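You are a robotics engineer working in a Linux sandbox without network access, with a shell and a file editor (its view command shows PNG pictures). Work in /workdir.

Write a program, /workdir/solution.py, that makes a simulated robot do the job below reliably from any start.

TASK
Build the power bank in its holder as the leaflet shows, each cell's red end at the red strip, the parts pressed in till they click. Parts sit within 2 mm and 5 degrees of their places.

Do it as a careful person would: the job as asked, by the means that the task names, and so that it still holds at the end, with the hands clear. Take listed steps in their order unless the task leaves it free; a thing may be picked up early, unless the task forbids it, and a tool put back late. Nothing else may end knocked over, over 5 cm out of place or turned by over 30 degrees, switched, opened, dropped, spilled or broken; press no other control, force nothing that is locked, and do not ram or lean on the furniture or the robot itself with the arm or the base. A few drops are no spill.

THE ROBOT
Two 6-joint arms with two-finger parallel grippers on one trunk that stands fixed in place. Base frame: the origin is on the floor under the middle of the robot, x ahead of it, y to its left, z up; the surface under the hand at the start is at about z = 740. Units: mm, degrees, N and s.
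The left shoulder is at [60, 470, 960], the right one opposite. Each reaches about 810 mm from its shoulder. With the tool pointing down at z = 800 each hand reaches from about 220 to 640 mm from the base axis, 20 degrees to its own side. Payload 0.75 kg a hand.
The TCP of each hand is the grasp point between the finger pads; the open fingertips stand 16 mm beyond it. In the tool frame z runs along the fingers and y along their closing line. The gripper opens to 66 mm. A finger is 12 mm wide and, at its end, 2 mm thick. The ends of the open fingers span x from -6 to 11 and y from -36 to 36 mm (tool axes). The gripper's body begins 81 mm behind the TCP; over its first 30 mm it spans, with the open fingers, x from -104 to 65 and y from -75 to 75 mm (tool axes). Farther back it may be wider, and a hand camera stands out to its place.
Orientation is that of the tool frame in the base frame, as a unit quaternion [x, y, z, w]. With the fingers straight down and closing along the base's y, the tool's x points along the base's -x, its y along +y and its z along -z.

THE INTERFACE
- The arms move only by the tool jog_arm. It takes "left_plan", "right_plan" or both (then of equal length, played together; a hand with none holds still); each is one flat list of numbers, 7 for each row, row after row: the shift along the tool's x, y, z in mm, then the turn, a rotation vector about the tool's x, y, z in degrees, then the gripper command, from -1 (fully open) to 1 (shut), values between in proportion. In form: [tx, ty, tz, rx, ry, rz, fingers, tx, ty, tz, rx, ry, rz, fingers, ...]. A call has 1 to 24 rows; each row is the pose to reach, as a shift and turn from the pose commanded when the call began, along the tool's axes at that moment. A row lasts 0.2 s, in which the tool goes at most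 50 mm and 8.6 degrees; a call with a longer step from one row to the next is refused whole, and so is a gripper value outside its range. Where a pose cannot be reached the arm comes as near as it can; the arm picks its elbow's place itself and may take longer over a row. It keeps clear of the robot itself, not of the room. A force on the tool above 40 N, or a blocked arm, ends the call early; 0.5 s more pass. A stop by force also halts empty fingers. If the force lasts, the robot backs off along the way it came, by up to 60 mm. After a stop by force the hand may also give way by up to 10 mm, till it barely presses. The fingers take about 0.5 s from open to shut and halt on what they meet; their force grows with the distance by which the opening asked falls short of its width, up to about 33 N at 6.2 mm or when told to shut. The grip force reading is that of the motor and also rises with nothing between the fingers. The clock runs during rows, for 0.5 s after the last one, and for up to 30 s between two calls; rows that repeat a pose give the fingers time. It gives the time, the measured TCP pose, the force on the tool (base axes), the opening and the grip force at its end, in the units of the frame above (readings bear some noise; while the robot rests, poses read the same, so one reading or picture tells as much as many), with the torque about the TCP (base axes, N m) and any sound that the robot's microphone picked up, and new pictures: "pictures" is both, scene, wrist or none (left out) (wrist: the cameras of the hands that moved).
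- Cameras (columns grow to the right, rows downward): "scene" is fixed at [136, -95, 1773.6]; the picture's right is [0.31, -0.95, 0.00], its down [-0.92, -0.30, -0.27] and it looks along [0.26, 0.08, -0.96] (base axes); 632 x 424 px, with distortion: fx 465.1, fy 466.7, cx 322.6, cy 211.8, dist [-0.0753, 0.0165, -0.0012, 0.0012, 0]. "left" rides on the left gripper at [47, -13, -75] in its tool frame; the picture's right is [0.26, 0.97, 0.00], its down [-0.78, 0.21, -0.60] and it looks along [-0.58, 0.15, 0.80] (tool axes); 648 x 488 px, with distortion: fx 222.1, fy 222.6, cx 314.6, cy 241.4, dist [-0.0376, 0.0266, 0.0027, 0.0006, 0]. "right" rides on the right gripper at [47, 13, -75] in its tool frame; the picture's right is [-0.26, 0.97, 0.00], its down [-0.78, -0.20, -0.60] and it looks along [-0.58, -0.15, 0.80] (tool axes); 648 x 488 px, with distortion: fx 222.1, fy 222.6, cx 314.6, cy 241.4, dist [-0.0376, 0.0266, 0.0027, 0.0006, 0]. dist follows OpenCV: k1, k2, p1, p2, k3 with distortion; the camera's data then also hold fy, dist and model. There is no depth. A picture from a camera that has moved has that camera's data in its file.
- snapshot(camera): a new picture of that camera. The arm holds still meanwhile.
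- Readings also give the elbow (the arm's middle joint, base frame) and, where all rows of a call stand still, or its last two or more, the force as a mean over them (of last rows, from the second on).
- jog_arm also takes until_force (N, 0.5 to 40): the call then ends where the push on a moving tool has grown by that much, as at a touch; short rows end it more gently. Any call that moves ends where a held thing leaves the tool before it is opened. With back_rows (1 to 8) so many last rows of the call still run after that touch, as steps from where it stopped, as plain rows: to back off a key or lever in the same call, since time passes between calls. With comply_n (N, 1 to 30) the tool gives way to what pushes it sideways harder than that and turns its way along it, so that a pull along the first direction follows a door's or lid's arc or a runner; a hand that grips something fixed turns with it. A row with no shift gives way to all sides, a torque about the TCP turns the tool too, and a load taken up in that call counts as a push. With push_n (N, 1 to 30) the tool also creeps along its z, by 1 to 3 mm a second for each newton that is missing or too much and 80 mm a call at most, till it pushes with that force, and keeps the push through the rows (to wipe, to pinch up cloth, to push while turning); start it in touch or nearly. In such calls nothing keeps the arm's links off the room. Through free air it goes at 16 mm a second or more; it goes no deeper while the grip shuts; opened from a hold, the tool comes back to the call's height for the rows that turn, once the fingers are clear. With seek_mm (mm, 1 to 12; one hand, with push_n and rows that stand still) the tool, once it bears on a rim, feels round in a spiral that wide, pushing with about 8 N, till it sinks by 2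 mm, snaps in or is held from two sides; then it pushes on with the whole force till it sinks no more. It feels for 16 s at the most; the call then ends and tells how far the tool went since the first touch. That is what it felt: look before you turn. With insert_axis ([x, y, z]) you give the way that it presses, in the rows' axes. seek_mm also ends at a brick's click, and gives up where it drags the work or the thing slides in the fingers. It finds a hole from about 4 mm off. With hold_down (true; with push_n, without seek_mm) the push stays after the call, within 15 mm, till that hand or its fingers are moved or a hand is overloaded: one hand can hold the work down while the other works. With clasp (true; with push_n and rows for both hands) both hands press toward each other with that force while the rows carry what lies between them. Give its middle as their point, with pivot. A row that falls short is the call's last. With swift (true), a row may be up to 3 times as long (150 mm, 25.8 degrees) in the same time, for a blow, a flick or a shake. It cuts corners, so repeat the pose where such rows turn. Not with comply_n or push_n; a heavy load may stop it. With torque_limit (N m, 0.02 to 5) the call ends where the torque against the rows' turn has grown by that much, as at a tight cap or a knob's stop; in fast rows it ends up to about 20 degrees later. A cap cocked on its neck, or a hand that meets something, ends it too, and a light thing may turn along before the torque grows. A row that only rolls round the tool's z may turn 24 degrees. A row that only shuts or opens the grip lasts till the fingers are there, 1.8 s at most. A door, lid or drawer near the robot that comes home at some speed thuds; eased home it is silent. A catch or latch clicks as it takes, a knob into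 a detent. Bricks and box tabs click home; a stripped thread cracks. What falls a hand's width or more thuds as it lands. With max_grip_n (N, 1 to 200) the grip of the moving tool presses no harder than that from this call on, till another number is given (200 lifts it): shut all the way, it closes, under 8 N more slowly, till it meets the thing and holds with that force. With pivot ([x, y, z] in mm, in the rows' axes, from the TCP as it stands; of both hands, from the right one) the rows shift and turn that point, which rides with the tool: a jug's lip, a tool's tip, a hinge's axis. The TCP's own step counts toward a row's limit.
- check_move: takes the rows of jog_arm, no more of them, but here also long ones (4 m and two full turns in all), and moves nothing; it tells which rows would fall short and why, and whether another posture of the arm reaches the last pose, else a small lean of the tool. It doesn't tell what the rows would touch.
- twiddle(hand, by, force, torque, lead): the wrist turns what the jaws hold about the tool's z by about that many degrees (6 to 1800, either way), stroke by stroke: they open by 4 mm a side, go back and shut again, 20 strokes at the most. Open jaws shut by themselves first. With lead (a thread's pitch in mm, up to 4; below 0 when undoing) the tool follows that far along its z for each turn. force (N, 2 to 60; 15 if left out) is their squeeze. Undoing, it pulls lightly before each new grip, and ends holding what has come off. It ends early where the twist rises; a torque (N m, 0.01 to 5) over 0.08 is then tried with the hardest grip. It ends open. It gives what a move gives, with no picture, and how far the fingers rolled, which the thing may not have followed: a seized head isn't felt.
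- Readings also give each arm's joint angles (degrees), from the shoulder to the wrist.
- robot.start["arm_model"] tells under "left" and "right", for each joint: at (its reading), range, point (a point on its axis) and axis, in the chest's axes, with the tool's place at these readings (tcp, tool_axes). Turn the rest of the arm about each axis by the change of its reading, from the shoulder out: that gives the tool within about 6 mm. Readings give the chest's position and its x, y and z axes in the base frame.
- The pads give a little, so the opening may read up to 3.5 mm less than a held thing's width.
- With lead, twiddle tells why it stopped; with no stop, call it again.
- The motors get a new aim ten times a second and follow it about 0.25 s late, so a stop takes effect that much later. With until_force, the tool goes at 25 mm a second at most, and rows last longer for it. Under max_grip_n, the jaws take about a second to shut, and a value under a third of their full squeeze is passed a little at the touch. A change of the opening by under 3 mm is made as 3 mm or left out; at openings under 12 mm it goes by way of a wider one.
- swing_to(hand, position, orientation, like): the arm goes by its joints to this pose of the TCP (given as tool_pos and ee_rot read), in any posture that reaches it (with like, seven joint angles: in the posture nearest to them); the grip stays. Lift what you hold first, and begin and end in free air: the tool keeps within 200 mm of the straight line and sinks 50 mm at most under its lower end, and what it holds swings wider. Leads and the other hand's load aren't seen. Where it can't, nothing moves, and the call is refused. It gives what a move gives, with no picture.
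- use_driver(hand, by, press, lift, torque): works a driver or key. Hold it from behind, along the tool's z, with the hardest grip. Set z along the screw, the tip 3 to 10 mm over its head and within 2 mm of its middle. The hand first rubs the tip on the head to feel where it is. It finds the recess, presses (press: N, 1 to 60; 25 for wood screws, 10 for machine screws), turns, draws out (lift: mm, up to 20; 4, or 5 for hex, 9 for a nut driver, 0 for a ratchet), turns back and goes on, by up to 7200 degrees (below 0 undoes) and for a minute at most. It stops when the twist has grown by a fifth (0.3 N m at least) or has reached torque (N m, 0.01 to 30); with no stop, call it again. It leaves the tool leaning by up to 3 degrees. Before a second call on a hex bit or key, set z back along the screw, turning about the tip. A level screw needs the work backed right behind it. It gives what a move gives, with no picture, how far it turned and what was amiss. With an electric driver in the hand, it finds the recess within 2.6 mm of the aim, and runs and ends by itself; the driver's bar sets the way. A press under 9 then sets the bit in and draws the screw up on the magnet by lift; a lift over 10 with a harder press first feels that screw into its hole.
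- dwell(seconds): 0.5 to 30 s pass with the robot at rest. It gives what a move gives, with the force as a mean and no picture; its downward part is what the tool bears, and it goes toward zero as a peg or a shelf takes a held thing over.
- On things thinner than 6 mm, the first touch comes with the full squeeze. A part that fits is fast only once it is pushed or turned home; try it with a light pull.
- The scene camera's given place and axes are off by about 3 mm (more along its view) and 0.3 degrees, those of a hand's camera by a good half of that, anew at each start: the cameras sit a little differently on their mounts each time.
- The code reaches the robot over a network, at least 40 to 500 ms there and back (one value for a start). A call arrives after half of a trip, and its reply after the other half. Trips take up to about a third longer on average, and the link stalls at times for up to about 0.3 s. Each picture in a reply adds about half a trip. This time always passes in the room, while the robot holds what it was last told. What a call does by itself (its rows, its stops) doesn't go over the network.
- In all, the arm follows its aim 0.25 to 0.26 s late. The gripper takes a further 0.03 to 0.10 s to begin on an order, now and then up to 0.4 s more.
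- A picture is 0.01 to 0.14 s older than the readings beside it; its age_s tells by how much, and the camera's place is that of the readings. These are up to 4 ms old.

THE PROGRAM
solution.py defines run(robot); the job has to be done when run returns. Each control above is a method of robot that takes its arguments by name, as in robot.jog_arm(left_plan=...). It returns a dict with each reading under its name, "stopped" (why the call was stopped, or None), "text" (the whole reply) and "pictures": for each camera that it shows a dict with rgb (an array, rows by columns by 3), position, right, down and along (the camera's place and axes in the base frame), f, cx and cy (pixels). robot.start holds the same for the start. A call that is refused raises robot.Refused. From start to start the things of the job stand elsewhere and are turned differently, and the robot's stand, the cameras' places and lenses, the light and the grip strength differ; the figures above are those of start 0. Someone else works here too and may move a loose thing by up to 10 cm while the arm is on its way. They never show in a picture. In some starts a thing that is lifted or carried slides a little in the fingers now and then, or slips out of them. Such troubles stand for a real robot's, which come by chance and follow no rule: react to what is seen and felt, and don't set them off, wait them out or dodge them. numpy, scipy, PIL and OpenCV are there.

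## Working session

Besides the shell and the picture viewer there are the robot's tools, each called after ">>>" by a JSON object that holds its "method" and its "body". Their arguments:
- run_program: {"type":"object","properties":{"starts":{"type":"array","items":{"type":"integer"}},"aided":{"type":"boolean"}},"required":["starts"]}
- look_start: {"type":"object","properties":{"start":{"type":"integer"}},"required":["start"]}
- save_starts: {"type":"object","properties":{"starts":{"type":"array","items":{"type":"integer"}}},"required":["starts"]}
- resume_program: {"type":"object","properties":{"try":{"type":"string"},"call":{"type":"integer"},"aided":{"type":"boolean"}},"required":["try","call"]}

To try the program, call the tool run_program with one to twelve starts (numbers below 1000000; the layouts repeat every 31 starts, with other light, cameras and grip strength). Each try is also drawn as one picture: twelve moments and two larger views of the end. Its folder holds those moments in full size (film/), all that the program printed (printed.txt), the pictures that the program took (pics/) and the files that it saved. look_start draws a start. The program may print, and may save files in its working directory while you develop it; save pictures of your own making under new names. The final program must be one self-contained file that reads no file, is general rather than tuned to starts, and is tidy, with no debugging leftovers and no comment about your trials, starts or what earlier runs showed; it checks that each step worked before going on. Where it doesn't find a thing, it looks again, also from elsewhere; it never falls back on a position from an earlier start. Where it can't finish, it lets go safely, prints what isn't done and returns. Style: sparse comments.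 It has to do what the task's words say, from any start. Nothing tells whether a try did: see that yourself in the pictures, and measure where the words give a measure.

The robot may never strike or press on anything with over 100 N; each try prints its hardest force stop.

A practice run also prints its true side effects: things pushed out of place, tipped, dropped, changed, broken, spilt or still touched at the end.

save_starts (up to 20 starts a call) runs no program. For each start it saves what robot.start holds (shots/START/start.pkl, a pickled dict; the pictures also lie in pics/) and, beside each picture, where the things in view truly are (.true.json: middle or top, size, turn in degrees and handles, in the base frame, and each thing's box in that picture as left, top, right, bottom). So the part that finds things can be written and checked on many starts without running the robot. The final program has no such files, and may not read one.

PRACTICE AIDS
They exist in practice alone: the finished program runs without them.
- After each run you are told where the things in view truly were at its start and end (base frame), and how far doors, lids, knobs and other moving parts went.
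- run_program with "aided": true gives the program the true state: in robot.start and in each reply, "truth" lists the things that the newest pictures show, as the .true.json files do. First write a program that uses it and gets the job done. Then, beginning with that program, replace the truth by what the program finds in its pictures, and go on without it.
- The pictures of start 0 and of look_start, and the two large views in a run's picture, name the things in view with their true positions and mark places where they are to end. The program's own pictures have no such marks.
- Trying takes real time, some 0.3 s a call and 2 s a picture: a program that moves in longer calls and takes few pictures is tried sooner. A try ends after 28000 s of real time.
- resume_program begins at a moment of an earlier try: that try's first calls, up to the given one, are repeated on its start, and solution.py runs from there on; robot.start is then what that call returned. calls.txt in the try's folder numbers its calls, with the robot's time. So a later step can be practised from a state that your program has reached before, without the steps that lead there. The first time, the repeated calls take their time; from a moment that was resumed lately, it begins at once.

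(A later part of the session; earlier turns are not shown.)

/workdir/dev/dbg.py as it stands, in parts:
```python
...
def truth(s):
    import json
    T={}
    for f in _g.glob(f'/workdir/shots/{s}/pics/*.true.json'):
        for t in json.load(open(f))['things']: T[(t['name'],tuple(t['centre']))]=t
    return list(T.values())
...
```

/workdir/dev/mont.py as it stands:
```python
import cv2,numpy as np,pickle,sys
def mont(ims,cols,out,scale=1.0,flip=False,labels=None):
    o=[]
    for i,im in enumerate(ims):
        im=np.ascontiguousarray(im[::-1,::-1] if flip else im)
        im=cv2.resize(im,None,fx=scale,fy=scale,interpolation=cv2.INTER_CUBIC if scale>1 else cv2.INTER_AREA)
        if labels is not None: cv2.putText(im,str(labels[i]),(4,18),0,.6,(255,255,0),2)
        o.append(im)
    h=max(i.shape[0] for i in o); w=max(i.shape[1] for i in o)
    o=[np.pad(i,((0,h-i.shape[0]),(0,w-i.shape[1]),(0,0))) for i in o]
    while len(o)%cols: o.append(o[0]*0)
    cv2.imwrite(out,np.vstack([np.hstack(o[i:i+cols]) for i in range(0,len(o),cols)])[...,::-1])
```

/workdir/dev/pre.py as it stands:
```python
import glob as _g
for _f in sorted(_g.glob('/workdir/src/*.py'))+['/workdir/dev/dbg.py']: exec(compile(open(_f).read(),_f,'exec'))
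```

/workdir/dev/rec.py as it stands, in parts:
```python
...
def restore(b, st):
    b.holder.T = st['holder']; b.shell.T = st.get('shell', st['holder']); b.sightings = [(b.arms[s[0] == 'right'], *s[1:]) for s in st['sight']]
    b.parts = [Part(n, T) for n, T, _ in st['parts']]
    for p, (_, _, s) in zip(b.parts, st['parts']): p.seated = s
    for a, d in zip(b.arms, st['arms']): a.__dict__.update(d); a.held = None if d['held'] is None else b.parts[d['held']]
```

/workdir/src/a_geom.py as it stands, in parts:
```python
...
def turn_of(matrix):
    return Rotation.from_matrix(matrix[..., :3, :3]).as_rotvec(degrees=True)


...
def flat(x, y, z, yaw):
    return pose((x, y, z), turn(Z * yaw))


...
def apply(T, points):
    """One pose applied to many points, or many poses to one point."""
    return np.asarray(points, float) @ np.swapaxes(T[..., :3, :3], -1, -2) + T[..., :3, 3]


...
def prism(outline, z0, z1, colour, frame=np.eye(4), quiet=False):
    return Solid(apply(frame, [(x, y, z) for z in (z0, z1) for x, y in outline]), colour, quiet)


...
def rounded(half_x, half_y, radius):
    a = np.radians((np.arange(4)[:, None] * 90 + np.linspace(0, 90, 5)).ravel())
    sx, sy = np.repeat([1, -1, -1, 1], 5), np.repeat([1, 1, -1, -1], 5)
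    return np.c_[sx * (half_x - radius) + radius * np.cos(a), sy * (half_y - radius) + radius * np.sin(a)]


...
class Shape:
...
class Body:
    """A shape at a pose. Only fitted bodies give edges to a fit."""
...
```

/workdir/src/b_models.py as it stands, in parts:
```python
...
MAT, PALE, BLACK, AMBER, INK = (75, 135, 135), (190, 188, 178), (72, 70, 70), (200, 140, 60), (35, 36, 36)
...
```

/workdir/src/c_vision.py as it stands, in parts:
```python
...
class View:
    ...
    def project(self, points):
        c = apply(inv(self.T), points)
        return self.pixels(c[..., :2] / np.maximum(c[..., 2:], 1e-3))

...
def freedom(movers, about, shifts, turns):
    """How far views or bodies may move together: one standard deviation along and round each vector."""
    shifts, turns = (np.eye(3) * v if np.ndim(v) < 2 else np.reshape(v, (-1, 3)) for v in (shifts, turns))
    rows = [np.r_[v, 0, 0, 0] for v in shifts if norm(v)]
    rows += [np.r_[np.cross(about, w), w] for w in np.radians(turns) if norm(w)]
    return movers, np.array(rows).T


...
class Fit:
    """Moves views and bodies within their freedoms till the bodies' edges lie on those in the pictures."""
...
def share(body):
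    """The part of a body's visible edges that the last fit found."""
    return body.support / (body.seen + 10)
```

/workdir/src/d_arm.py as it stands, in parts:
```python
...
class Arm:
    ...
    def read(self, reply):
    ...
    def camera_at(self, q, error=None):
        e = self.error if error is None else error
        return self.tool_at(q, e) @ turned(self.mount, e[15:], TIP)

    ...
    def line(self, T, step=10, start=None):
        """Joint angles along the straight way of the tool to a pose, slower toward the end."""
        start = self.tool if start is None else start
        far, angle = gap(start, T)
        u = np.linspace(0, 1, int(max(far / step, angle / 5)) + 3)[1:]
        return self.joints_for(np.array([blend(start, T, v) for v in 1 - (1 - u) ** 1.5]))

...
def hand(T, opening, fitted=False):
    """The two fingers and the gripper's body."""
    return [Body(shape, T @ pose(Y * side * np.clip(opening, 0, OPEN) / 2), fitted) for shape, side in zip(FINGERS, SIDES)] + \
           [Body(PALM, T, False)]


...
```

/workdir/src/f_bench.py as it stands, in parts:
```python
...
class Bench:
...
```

>>> {"method": "run_program", "body": {"starts": [1,2,5,7,18,24], "aided": true}}

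```text
start 1: the program ran to its end; ended at 112 s after 36 calls; force stops 0; side effects: none; picture: runs/019_start1/film.png
truly, at the start (base frame, mm): red contact strip middle [629.0, 192.0, 754.0], turned -88.0 degrees; white contact strip middle [584.0, 190.0, 754.0], turned -89.0 degrees; protection board middle [549.0, -252.0, 754.0], turned -93.0 degrees; round cell middle [322.0, 288.0, 749.0], turned 17.0 degrees; round cell middle [406.0, 186.0, 755.0], turned 92.0 degrees; round cell middle [326.0, 115.0, 749.0], turned -14.0 degrees; round cell middle [570.0, 248.0, 755.0], turned 165.0 degrees; round cell middle [504.0, 189.0, 755.0], turned -88.0 degrees; round cell middle [530.0, 132.0, 757.0], turned 66.0 degrees; charger board middle [518.0, -333.0, 759.0], turned -97.0 degrees; charge gauge middle [393.0, -233.0, 751.0], turned -158.0 degrees; power button middle [671.0, -176.0, 744.0], turned -121.0 degrees; torch module middle [338.0, -197.0, 745.0], turned 87.0 degrees; upper shell middle [415.0, -78.0, 767.0], turned -81.0 degrees; parts board middle [511.0, 189.0, 746.0], turned -88.0 degrees; thumb nut middle [450.0, 345.0, 758.0], turned -90.0 degrees
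truly, at the end (base frame, mm): red contact strip middle [629.0, 192.0, 754.0], turned -88.0 degrees; white contact strip middle [584.0, 190.0, 754.0], turned -89.0 degrees; protection board middle [549.0, -252.0, 754.0], turned -93.0 degrees; round cell middle [406.0, 186.0, 755.0], turned 92.0 degrees; round cell middle [326.0, 115.0, 749.0], turned -14.0 degrees; round cell middle [570.0, 248.0, 755.0], turned 165.0 degrees; round cell middle [504.0, 189.0, 755.0], turned -88.0 degrees; round cell middle [530.0, 132.0, 757.0], turned 66.0 degrees; charger board middle [518.0, -333.0, 759.0], turned -97.0 degrees; charge gauge middle [393.0, -233.0, 751.0], turned -158.0 degrees; power button middle [671.0, -176.0, 744.0], turned -121.0 degrees; torch module middle [338.0, -197.0, 745.0], turned 87.0 degrees; upper shell middle [415.0, -78.0, 767.0], turned -81.0 degrees; thumb nut middle [450.0, 495.0, 758.0], turned -90.0 degrees; thumb nut middle [450.0, 445.0, 758.0], turned -90.0 degrees; rubber cushion middle [498.0, 495.0, 755.0], turned -90.0 degrees
left [-0.01  0.62 -0.21  2.04  0.01  0.13] [539.64 -29.42 740.  ] 6
right [-1.04  0.03 -0.32  4.25 -2.    1.78] [539.2 -29.5 740. ] 12
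saved a at call 36 t 57.2 111.6

start 2: the program ran to its end; ended at 114 s after 37 calls; force stops 0; side effects: none; picture: runs/019_start2/film.png
truly, at the start (base frame, mm): red contact strip middle [659.0, 247.0, 754.0], turned -90.0 degrees; white contact strip middle [613.0, 247.0, 754.0], turned -90.0 degrees; protection board middle [656.0, -185.0, 754.0], turned -93.0 degrees; round cell middle [400.0, 313.0, 755.0], turned 149.0 degrees; round cell middle [467.0, 223.0, 757.0], turned 153.0 degrees; round cell middle [331.0, 217.0, 749.0], turned -171.0 degrees; round cell middle [535.0, 302.0, 755.0], turned -90.0 degrees; round cell middle [534.0, 248.0, 755.0], turned -90.0 degrees; round cell middle [547.0, 165.0, 755.0], turned 79.0 degrees; charger board middle [625.0, -267.0, 759.0], turned -96.0 degrees; charge gauge middle [409.0, -277.0, 745.0], turned -107.0 degrees; power button middle [553.0, -198.0, 750.0], turned 138.0 degrees; torch module middle [544.0, -158.0, 751.0], turned -173.0 degrees; upper shell middle [359.0, 29.0, 767.0], turned -95.0 degrees; parts board middle [359.0, 29.0, 756.0], turned -93.0 degrees; lower shell middle [535.0, 15.0, 762.0], turned -90.0 degrees
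truly, at the end (base frame, mm): red contact strip middle [659.0, 247.0, 754.0], turned -90.0 degrees; white contact strip middle [613.0, 247.0, 754.0], turned -90.0 degrees; protection board middle [656.0, -185.0, 754.0], turned -93.0 degrees; round cell middle [400.0, 313.0, 755.0], turned 149.0 degrees; round cell middle [467.0, 223.0, 757.0], turned 153.0 degrees; round cell middle [331.0, 217.0, 749.0], turned -171.0 degrees; round cell middle [535.0, 302.0, 755.0], turned -90.0 degrees; round cell middle [534.0, 248.0, 755.0], turned -90.0 degrees; round cell middle [547.0, 165.0, 755.0], turned 79.0 degrees; charger board middle [625.0, -267.0, 759.0], turned -96.0 degrees; charge gauge middle [409.0, -277.0, 745.0], turned -107.0 degrees; power button middle [553.0, -198.0, 750.0], turned 138.0 degrees; torch module middle [544.0, -158.0, 751.0], turned -173.0 degrees; upper shell middle [359.0, 29.0, 767.0], turned -95.0 degrees; thumb nut middle [450.0, 445.0, 758.0], turned -90.0 degrees; thumb nut middle [450.0, 495.0, 758.0], turned -90.0 degrees
left [-1.23  0.22 -0.11 -1.85 -0.14  1.14] [519.09  -1.23 740.  ] 6
right [ 0.83 -0.01  0.79 -2.39 -0.37 -1.8 ] [532.22  11.77 740.  ] 12
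saved a at call 37 t 58.1 113.7

start 5: the program ran to its end; ended at 128 s after 37 calls; force stops 0; side effects: none; picture: runs/019_start5/film.png
truly, at the start (base frame, mm): red contact strip middle [573.0, 317.0, 754.0], turned -89.0 degrees; white contact strip middle [527.0, 316.0, 754.0], turned -89.0 degrees; protection board middle [504.0, -122.0, 754.0], turned -86.0 degrees; round cell middle [315.0, 386.0, 755.0], turned 179.0 degrees; round cell middle [350.0, 314.0, 755.0], turned 91.0 degrees; round cell middle [408.0, 205.0, 752.0], turned -9.0 degrees; round cell middle [447.0, 370.0, 755.0], turned -89.0 degrees; round cell middle [448.0, 316.0, 755.0], turned -89.0 degrees; round cell middle [449.0, 262.0, 755.0], turned 91.0 degrees; charger board middle [483.0, -207.0, 759.0], turned -89.0 degrees; charge gauge middle [357.0, -254.0, 751.0], turned -84.0 degrees; power button middle [379.0, 144.0, 744.0], turned -172.0 degrees; torch module middle [570.0, -53.0, 745.0], turned 115.0 degrees; upper shell middle [299.0, 108.0, 767.0], turned -95.0 degrees; thumb nut middle [400.0, 445.0, 758.0], turned -90.0 degrees; parts board middle [455.0, 315.0, 746.0], turned -89.0 degrees
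truly, at the end (base frame, mm): red contact strip middle [573.0, 317.0, 754.0], turned -89.0 degrees; white contact strip middle [527.0, 316.0, 754.0], turned -89.0 degrees; protection board middle [504.0, -122.0, 754.0], turned -86.0 degrees; round cell middle [315.0, 386.0, 755.0], turned 179.0 degrees; round cell middle [350.0, 314.0, 755.0], turned 91.0 degrees; round cell middle [408.0, 205.0, 752.0], turned -9.0 degrees; round cell middle [447.0, 370.0, 755.0], turned -89.0 degrees; round cell middle [448.0, 316.0, 755.0], turned -89.0 degrees; round cell middle [449.0, 262.0, 755.0], turned 91.0 degrees; charger board middle [483.0, -207.0, 759.0], turned -89.0 degrees; charge gauge middle [357.0, -254.0, 751.0], turned -84.0 degrees; power button middle [379.0, 144.0, 744.0], turned -172.0 degrees; torch module middle [570.0, -53.0, 745.0], turned 115.0 degrees; upper shell middle [299.0, 108.0, 767.0], turned -95.0 degrees; thumb nut middle [400.0, 495.0, 758.0], turned -90.0 degrees; thumb nut middle [400.0, 445.0, 758.0], turned -90.0 degrees
left [-0.04  0.19 -0.17 -0.88  0.87 -1.84] [478.52  61.7  740.  ] 6
right [ 0.42  0.05  0.53 -1.79  1.04 -1.92] [479.46  62.64 740.  ] 12
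saved a at call 37 t 64.9 126.8

start 7: the program ran to its end; ended at 114 s after 36 calls; force stops 0; side effects: none; picture: runs/019_start7/film.png
truly, at the start (base frame, mm): red contact strip middle [639.0, 203.0, 754.0], turned -91.0 degrees; white contact strip middle [593.0, 204.0, 754.0], turned -91.0 degrees; protection board middle [524.0, -246.0, 754.0], turned -108.0 degrees; round cell middle [322.0, 182.0, 749.0], turned -146.0 degrees; round cell middle [416.0, 207.0, 755.0], turned 89.0 degrees; round cell middle [416.0, 124.0, 755.0], turned 104.0 degrees; round cell middle [515.0, 259.0, 755.0], turned -91.0 degrees; round cell middle [514.0, 205.0, 755.0], turned -91.0 degrees; round cell middle [530.0, 100.0, 752.0], turned 130.0 degrees; charger board middle [473.0, -317.0, 759.0], turned -111.0 degrees; charge gauge middle [505.0, -202.0, 751.0], turned 168.0 degrees; power button middle [387.0, -320.0, 750.0], turned -144.0 degrees; torch module middle [332.0, 20.0, 745.0], turned -50.0 degrees; upper shell middle [420.0, -23.0, 767.0], turned -81.0 degrees; parts board middle [445.0, -258.0, 747.0], turned -108.0 degrees; lower shell middle [535.0, -35.0, 762.0], turned -90.0 degrees
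truly, at the end (base frame, mm): red contact strip middle [639.0, 203.0, 754.0], turned -91.0 degrees; white contact strip middle [593.0, 204.0, 754.0], turned -91.0 degrees; protection board middle [524.0, -246.0, 754.0], turned -108.0 degrees; round cell middle [322.0, 182.0, 749.0], turned -146.0 degrees; round cell middle [416.0, 207.0, 755.0], turned 89.0 degrees; round cell middle [416.0, 124.0, 755.0], turned 104.0 degrees; round cell middle [515.0, 259.0, 755.0], turned -91.0 degrees; round cell middle [514.0, 205.0, 755.0], turned -91.0 degrees; round cell middle [530.0, 100.0, 752.0], turned 130.0 degrees; charger board middle [473.0, -317.0, 759.0], turned -111.0 degrees; charge gauge middle [505.0, -202.0, 751.0], turned 168.0 degrees; power button middle [387.0, -320.0, 750.0], turned -144.0 degrees; torch module middle [332.0, 20.0, 745.0], turned -50.0 degrees; upper shell middle [420.0, -23.0, 767.0], turned -81.0 degrees; thumb nut middle [450.0, 495.0, 758.0], turned -90.0 degrees; thumb nut middle [450.0, 445.0, 758.0], turned -90.0 degrees
left [ 0.08  0.25 -0.46 -1.51 -1.22 -1.5 ] [538.1 -40.  740. ] 6
right [-0.2   0.45 -0.46  0.45 -1.73  0.27] [542.26 -35.48 740.  ] 12
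saved a at call 36 t 58.6 114.0

start 18: the program ran to its end; ended at 122 s after 36 calls; force stops 0; side effects: none; picture: runs/019_start18/film.png
truly, at the start (base frame, mm): red contact strip middle [638.0, 94.0, 754.0], turned -90.0 degrees; white contact strip middle [592.0, 95.0, 754.0], turned -90.0 degrees; protection board middle [655.0, -312.0, 754.0], turned -81.0 degrees; round cell middle [320.0, 115.0, 749.0], turned 60.0 degrees; round cell middle [321.0, 66.0, 749.0], turned 133.0 degrees; round cell middle [326.0, -8.0, 749.0], turned -88.0 degrees; round cell middle [510.0, 209.0, 749.0], turned -94.0 degrees; round cell middle [454.0, 107.0, 755.0], turned 17.0 degrees; round cell middle [447.0, 38.0, 755.0], turned -178.0 degrees; charger board middle [641.0, -398.0, 759.0], turned -85.0 degrees; charge gauge middle [572.0, -5.0, 748.0], turned -29.0 degrees; power button middle [395.0, -323.0, 744.0], turned 109.0 degrees; torch module middle [627.0, -89.0, 745.0], turned -177.0 degrees; upper shell middle [388.0, -146.0, 767.0], turned -71.0 degrees; lower shell middle [535.0, -135.0, 762.0], turned -90.0 degrees; parts board middle [589.0, -358.0, 747.0], turned -81.0 degrees
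truly, at the end (base frame, mm): red contact strip middle [638.0, 94.0, 754.0], turned -90.0 degrees; white contact strip middle [592.0, 95.0, 754.0], turned -90.0 degrees; protection board middle [655.0, -312.0, 754.0], turned -81.0 degrees; round cell middle [320.0, 115.0, 749.0], turned 60.0 degrees; round cell middle [321.0, 66.0, 749.0], turned 133.0 degrees; round cell middle [326.0, -8.0, 749.0], turned -88.0 degrees; round cell middle [510.0, 209.0, 749.0], turned -94.0 degrees; round cell middle [454.0, 107.0, 755.0], turned 17.0 degrees; round cell middle [447.0, 38.0, 755.0], turned -178.0 degrees; charger board middle [641.0, -398.0, 759.0], turned -85.0 degrees; charge gauge middle [572.0, -5.0, 748.0], turned -29.0 degrees; power button middle [395.0, -323.0, 744.0], turned 109.0 degrees; torch module middle [627.0, -89.0, 745.0], turned -177.0 degrees; upper shell middle [388.0, -146.0, 767.0], turned -71.0 degrees; thumb nut middle [450.0, 395.0, 758.0], turned -90.0 degrees; thumb nut middle [450.0, 345.0, 758.0], turned -90.0 degrees
left [-0.03  0.84 -1.26 -0.61  0.13 -3.75] [ 537.06 -139.41  740.  ] 6
right [ 0.5   0.08 -0.03 -2.21 -0.53 -2.11] [ 536.85 -139.5   740.  ] 12
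saved a at call 36 t 64.9 121.6

start 24: the program ran to its end; ended at 115 s after 36 calls; force stops 0; side effects: none; picture: runs/019_start24/film.png
truly, at the start (base frame, mm): red contact strip middle [628.0, 300.0, 754.0], turned -90.0 degrees; white contact strip middle [582.0, 300.0, 754.0], turned -90.0 degrees; protection board middle [606.0, -150.0, 754.0], turned -105.0 degrees; round cell middle [320.0, 461.0, 749.0], turned -46.0 degrees; round cell middle [333.0, 264.0, 749.0], turned -167.0 degrees; round cell middle [417.0, 156.0, 749.0], turned 68.0 degrees; round cell middle [503.0, 354.0, 755.0], turned -90.0 degrees; round cell middle [503.0, 300.0, 755.0], turned -90.0 degrees; round cell middle [503.0, 246.0, 755.0], turned 90.0 degrees; charger board middle [558.0, -223.0, 759.0], turned -109.0 degrees; charge gauge middle [408.0, -209.0, 751.0], turned 165.0 degrees; power button middle [343.0, -99.0, 744.0], turned -41.0 degrees; torch module middle [499.0, -232.0, 751.0], turned 165.0 degrees; upper shell middle [402.0, 65.0, 767.0], turned -90.0 degrees; parts board middle [527.0, -165.0, 747.0], turned -105.0 degrees; lower shell middle [535.0, 65.0, 762.0], turned -90.0 degrees
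truly, at the end (base frame, mm): red contact strip middle [628.0, 300.0, 754.0], turned -90.0 degrees; white contact strip middle [582.0, 300.0, 754.0], turned -90.0 degrees; protection board middle [606.0, -150.0, 754.0], turned -105.0 degrees; round cell middle [320.0, 461.0, 749.0], turned -46.0 degrees; round cell middle [333.0, 264.0, 749.0], turned -167.0 degrees; round cell middle [417.0, 156.0, 749.0], turned 68.0 degrees; round cell middle [503.0, 354.0, 755.0], turned -90.0 degrees; round cell middle [503.0, 300.0, 755.0], turned -90.0 degrees; round cell middle [503.0, 246.0, 755.0], turned 90.0 degrees; charger board middle [558.0, -223.0, 759.0], turned -109.0 degrees; charge gauge middle [408.0, -209.0, 751.0], turned 165.0 degrees; power button middle [343.0, -99.0, 744.0], turned -41.0 degrees; torch module middle [499.0, -232.0, 751.0], turned 165.0 degrees; upper shell middle [402.0, 65.0, 767.0], turned -90.0 degrees; thumb nut middle [450.0, 495.0, 758.0], turned -90.0 degrees; thumb nut middle [450.0, 445.0, 758.0], turned -90.0 degrees
left [-0.09  0.32 -0.14  2.54 -1.48 -1.73] [544.22  72.04 740.  ] 6
right [-0.53  0.39 -0.38  0.38  1.27 -4.96] [535.54  61.7  740.  ] 12
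saved a at call 36 t 58.0 114.5
```

```bash
cd /workdir; ls runs | tail -7; du -sh runs; df -h /workdir | tail -1
```

```text
018_start19
019_start1
019_start18
019_start2
019_start24
019_start5
019_start7
825M	runs
/dev/vda        252G  2.4G   79G   3% /
```

```bash
cd /workdir && cat >> dev/dbg.py <<'E'
def load(run):
    run=str(run); return pickle.load(open(_g.glob(f'/workdir/runs/{run}{"" if "_" in run else "_*"}/log.pkl')[0],'rb'))
def bench_of(D,run,name):
    exec(open('/workdir/dev/rec.py').read(),globals())
    b=Bench(type('R',(),dict(start=D['log'][0][2],Refused=KeyError))); restore(b,pickle.load(open(_g.glob(f'/workdir/runs/{run}{"" if "_" in run else "_*"}/{name}.pkl')[0],'rb'))); return b
E
cat > /tmp/a5.py <<'E'
exec(open('/workdir/dev/pre.py').read())
D=load('019_start24')
ims=[D['log'][i][2]['pictures'][k]['rgb'] if k=='scene' else D['log'][i][2]['pictures'][k]['rgb'][::-1,::-1] for k,i in D['V'][:9]]
mont(ims,3,'v/a.png',.85)
ims=[]
for s in (1,2,5,7,18,24):
    D=load(f'019_start{s}'); k,i=D['V'][0]; ims.append(D['log'][i][2]['pictures'][k]['rgb'][20:350,120:560])
mont(ims,3,'v/b.png',1.3)
E
python /tmp/a5.py
```

```text
(no output)
```

View /workdir/v/a.png

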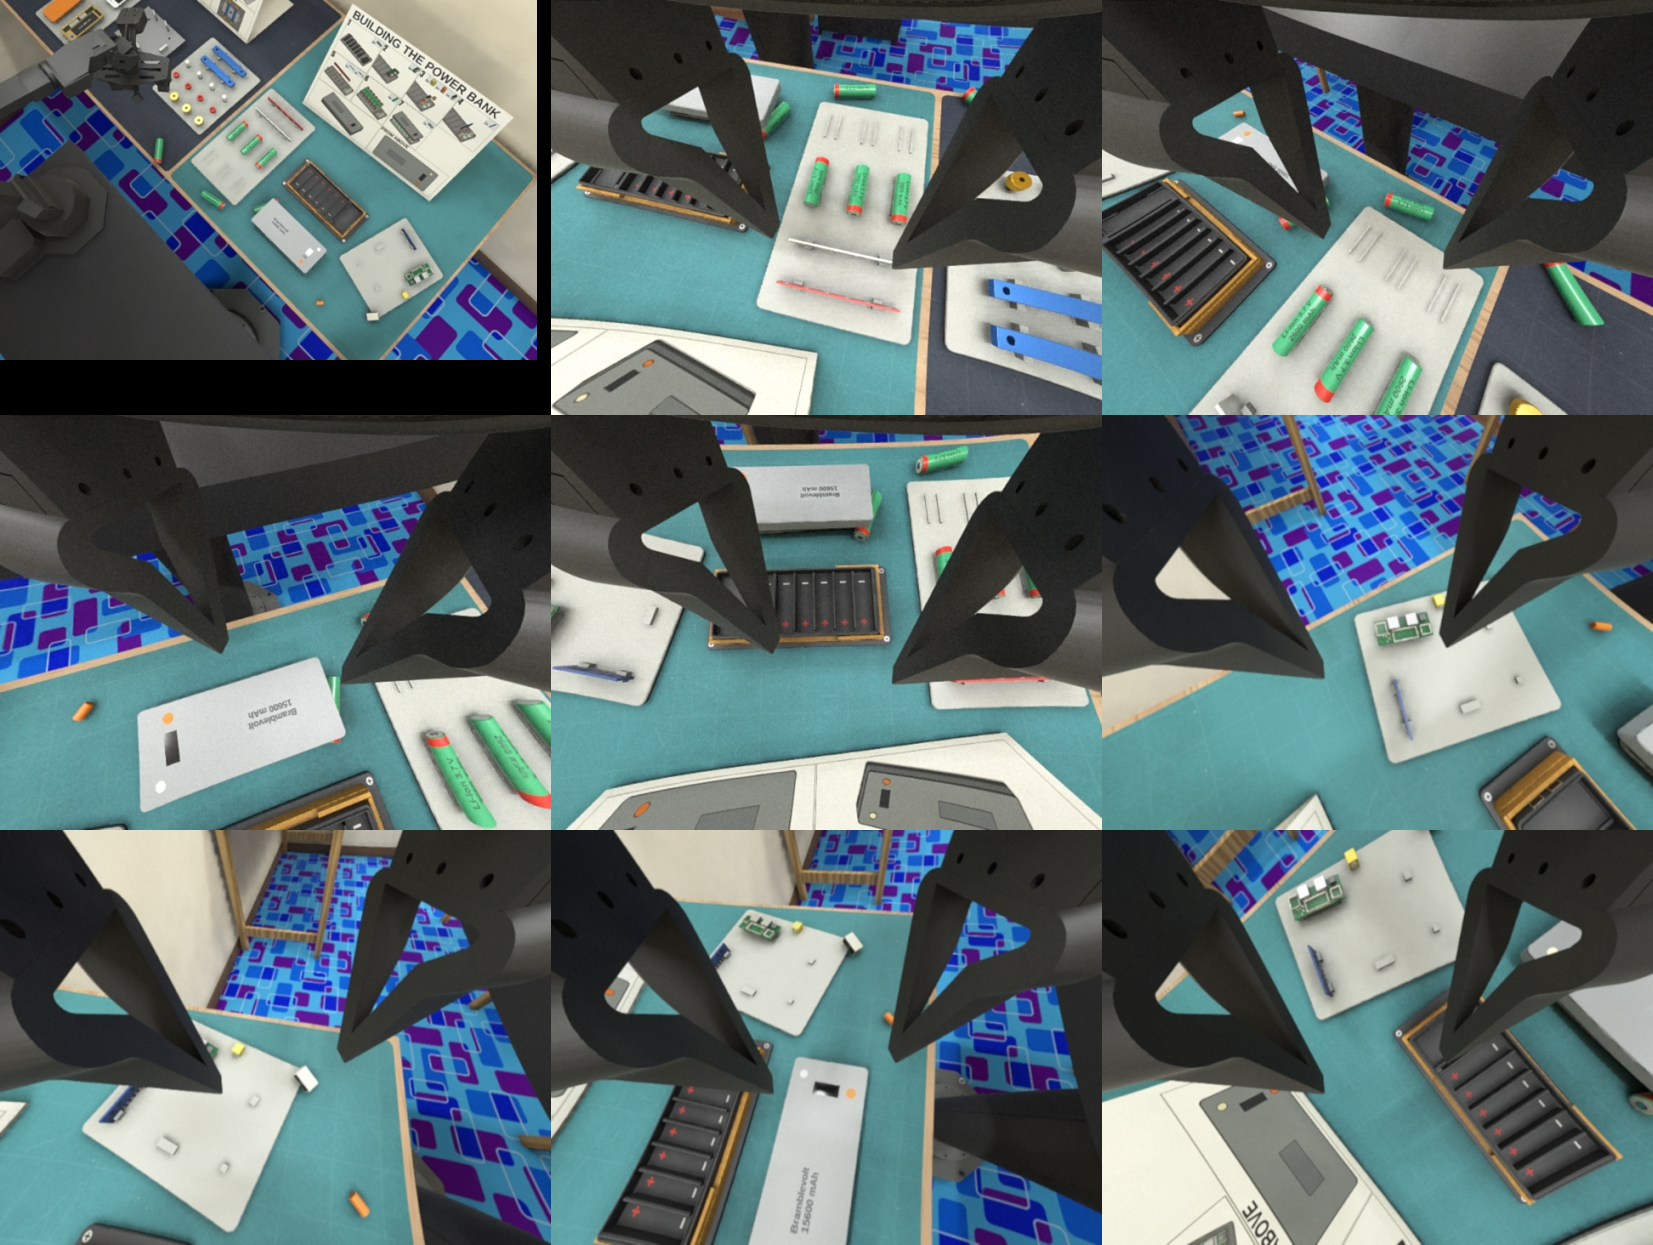

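View /workdir/v/b.png

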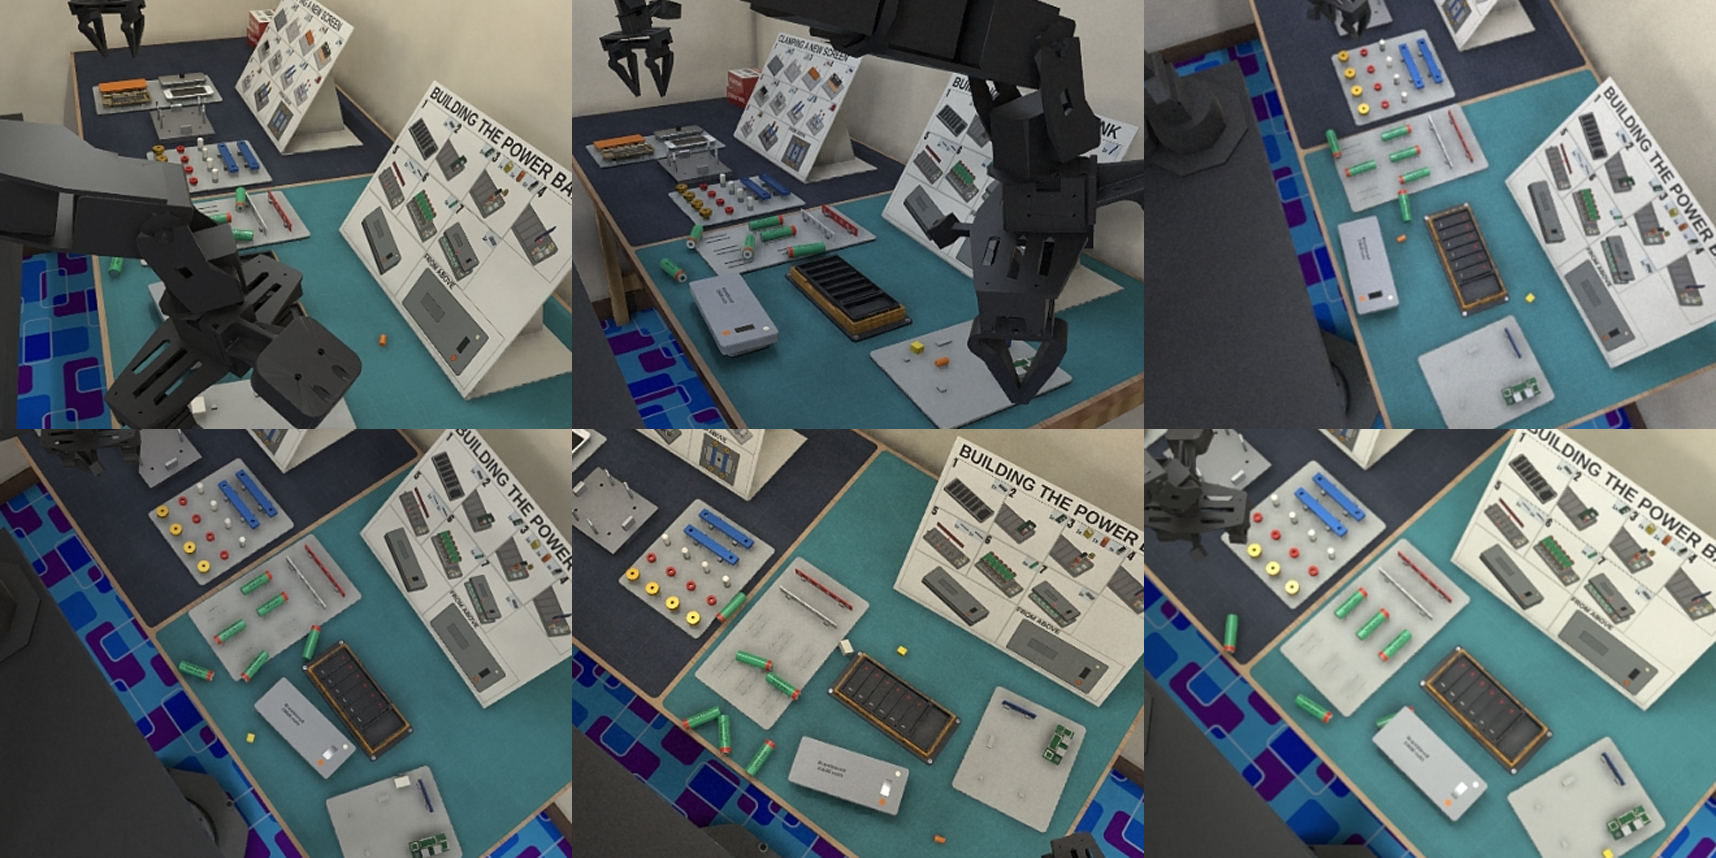

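```bash
cd /workdir && cat >> dev/dbg.py <<'E'
def views_of(D,b,idx):
    out=[]
    for k,i in idx:
        if k=='scene': continue
        A=b.arms[k=='right']; r=D['log'][i][2]; A.read(r); v=View(r['pictures'][k],A.camera_at(A.q)); v.hand=hand(A.tool,A.opening)[:2]; v.side=k; out.append(v)
    return out
def ortho(v,T,hx,hy,z,s=3):
    g=np.stack(np.meshgrid(np.arange(hy,-hy,-1/s),np.arange(hx,-hx,-1/s))[::-1],-1); P=apply(T,np.concatenate([g,np.full(g.shape[:2]+(1,),z)],-1))
    return cv2.remap(v.rgb,v.project(P).astype(np.float32),None,cv2.INTER_CUBIC)
E
cat > /tmp/a6.py <<'E'
exec(open('/workdir/dev/pre.py').read())
ims=[]
for s,side,c,yaw,hx,hy,z in ((24,'left',(504,300),0,150,85,11),(18,'right',(589,-358),9,100,85,14)):
    D=load(f'019_start{s}'); b=bench_of(D,f'019_start{s}','a'); V=[v for v in views_of(D,b,D['V']) if v.side==side]
    tray=Body(Shape([prism(rounded(hx,hy,7),0,6,PALE)]),flat(*c,740,yaw))
    f=Fit([(v,[tray]+v.hand) for v in V],[freedom([tray],tray.middle,(8,8,3),(.5,.5,2))]+[freedom([v],v.T[:3,3],.7,.2) for v in V],(24,8,3))
    print(tray.T[:3,3],turn_of(tray.T),share(tray))
    for v in V[:2]:
        im=ortho(v,tray.T,hx+5,hy+5,z,3.2)
        for k in range(-140,141,20):
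            y=int((hx+5-k)*3.2); x=int((hy+5-k)*3.2); cv2.putText(im,str(k),(0,y+4),0,.4,(255,0,0)); cv2.line(im,(30,y),(40,y),(255,0,0)); cv2.putText(im,str(k),(x-10,10),0,.4,(255,0,0)); cv2.line(im,(x,12),(x,22),(255,0,0))
        ims.append(im)
mont(ims,4,'v/a.png',.85)
E
python /tmp/a6.py
```

```text
[512.74 296.76 737.41] [-0.11  0.12 -0.6 ] 0.8387676214087755
[ 589.89 -362.25  736.64] [-0.16  0.23  8.91] 0.7677358932334348
```

View /workdir/v/a.png

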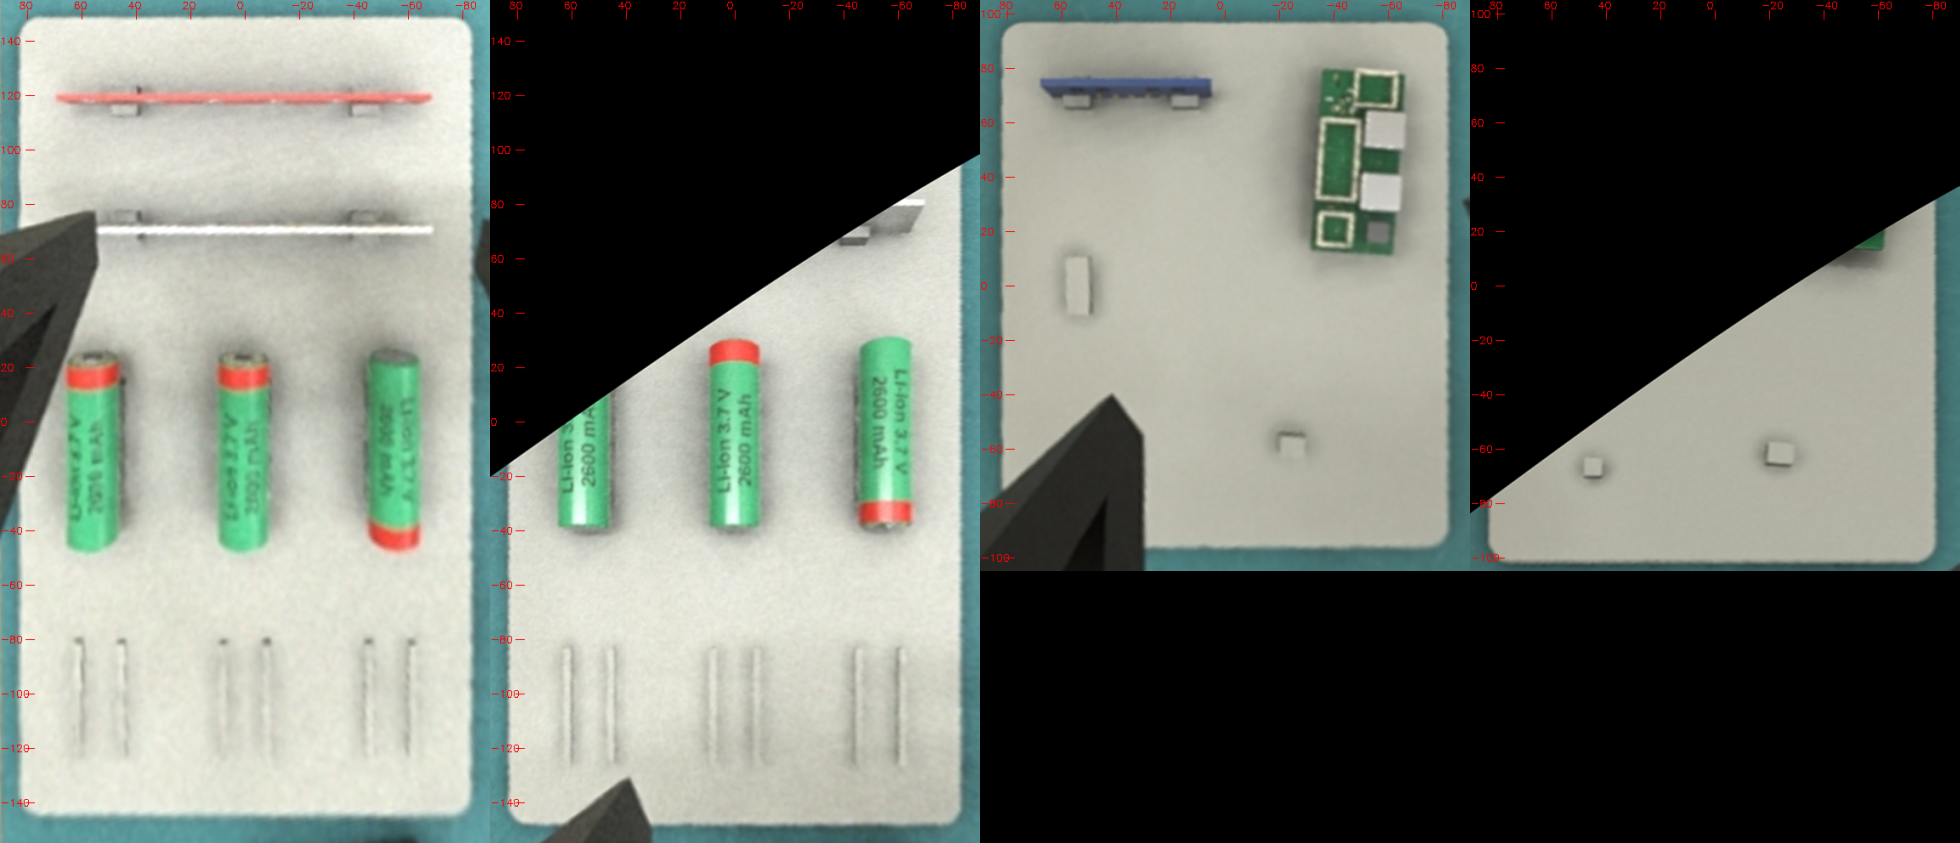

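```bash
cd /workdir && cat > /tmp/a7.py <<'E'
exec(open('/workdir/dev/pre.py').read())
print([t for t in truth(2) if t['name']=='lower shell'])
for s in (1,2,5,7,18,24):
    D=load(f'019_start{s}'); b=bench_of(D,f'019_start{s}','a'); V=views_of(D,b,D['V'])
    for side in ('left','right'):
        out=[]
        for v in V:
            if v.side!=side: continue
            p=v.rgb[:300].reshape(-1,3)[::7].astype(float); l=np.log(p+5)
            m=(l[:,1]-l[:,0]>.25)&(np.abs(l[:,2]-l[:,1])<.25)&(p[:,1]>45)
            out.append(np.median(p[m],0))
        print(s,side,*out)
E
python /tmp/a7.py
```

```text
[{'name': 'lower shell', 'centre': [535.0, 15.0, 762.0], 'size': [184.0, 78.0, 12.0], 'yaw': -90.0, 'tilt': 0, 'foot_top_z': [756.0, 768.0], 'box': [70, 133, 197, 177]}]
1 left [ 81. 134. 136.] [ 77. 123. 125.] [ 82. 131. 133.] [ 89. 148. 150.]
1 right [ 67. 113. 116.] [ 73. 123. 127.] [ 76. 127. 131.] [ 79. 133. 136.]
2 left [ 64. 117. 130.] [ 55.   97.5 108. ] [ 59. 104. 116.] [ 60. 109. 122.]
2 right [ 64. 113. 129.] [ 60. 108. 124.] [ 66. 117. 134.] [ 70. 124. 142.]
5 left [ 87. 146. 156.] [ 83. 139. 149.] [ 89. 146. 157.] [ 82. 138. 148.]
5 right [ 95. 164. 181.] [104. 179. 198.] [ 98. 169. 188.] [102. 175. 193.]
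7 left [ 82. 134. 139.] [ 64. 102. 106.] [ 69. 110. 115.] [ 91. 149. 154.]
7 right [ 70. 116. 119.] [ 63. 106. 111.] [ 58.  97. 103.] [ 60. 101. 104.]
18 left [ 80. 136. 134.] [ 67. 110. 110.] [ 77. 128. 127.] [ 79. 134. 133.]
18 right [ 75. 124. 123.] [ 67. 112. 112.] [ 76. 123. 124.] [ 78. 128. 127.]
24 left [101. 166. 169.] [ 88. 146. 148.] [ 91. 149. 152.] [ 94. 158. 160.]
24 right [ 91. 152. 152.] [ 95. 156. 161.] [ 85. 142. 145.] [ 85. 143. 145.]
```

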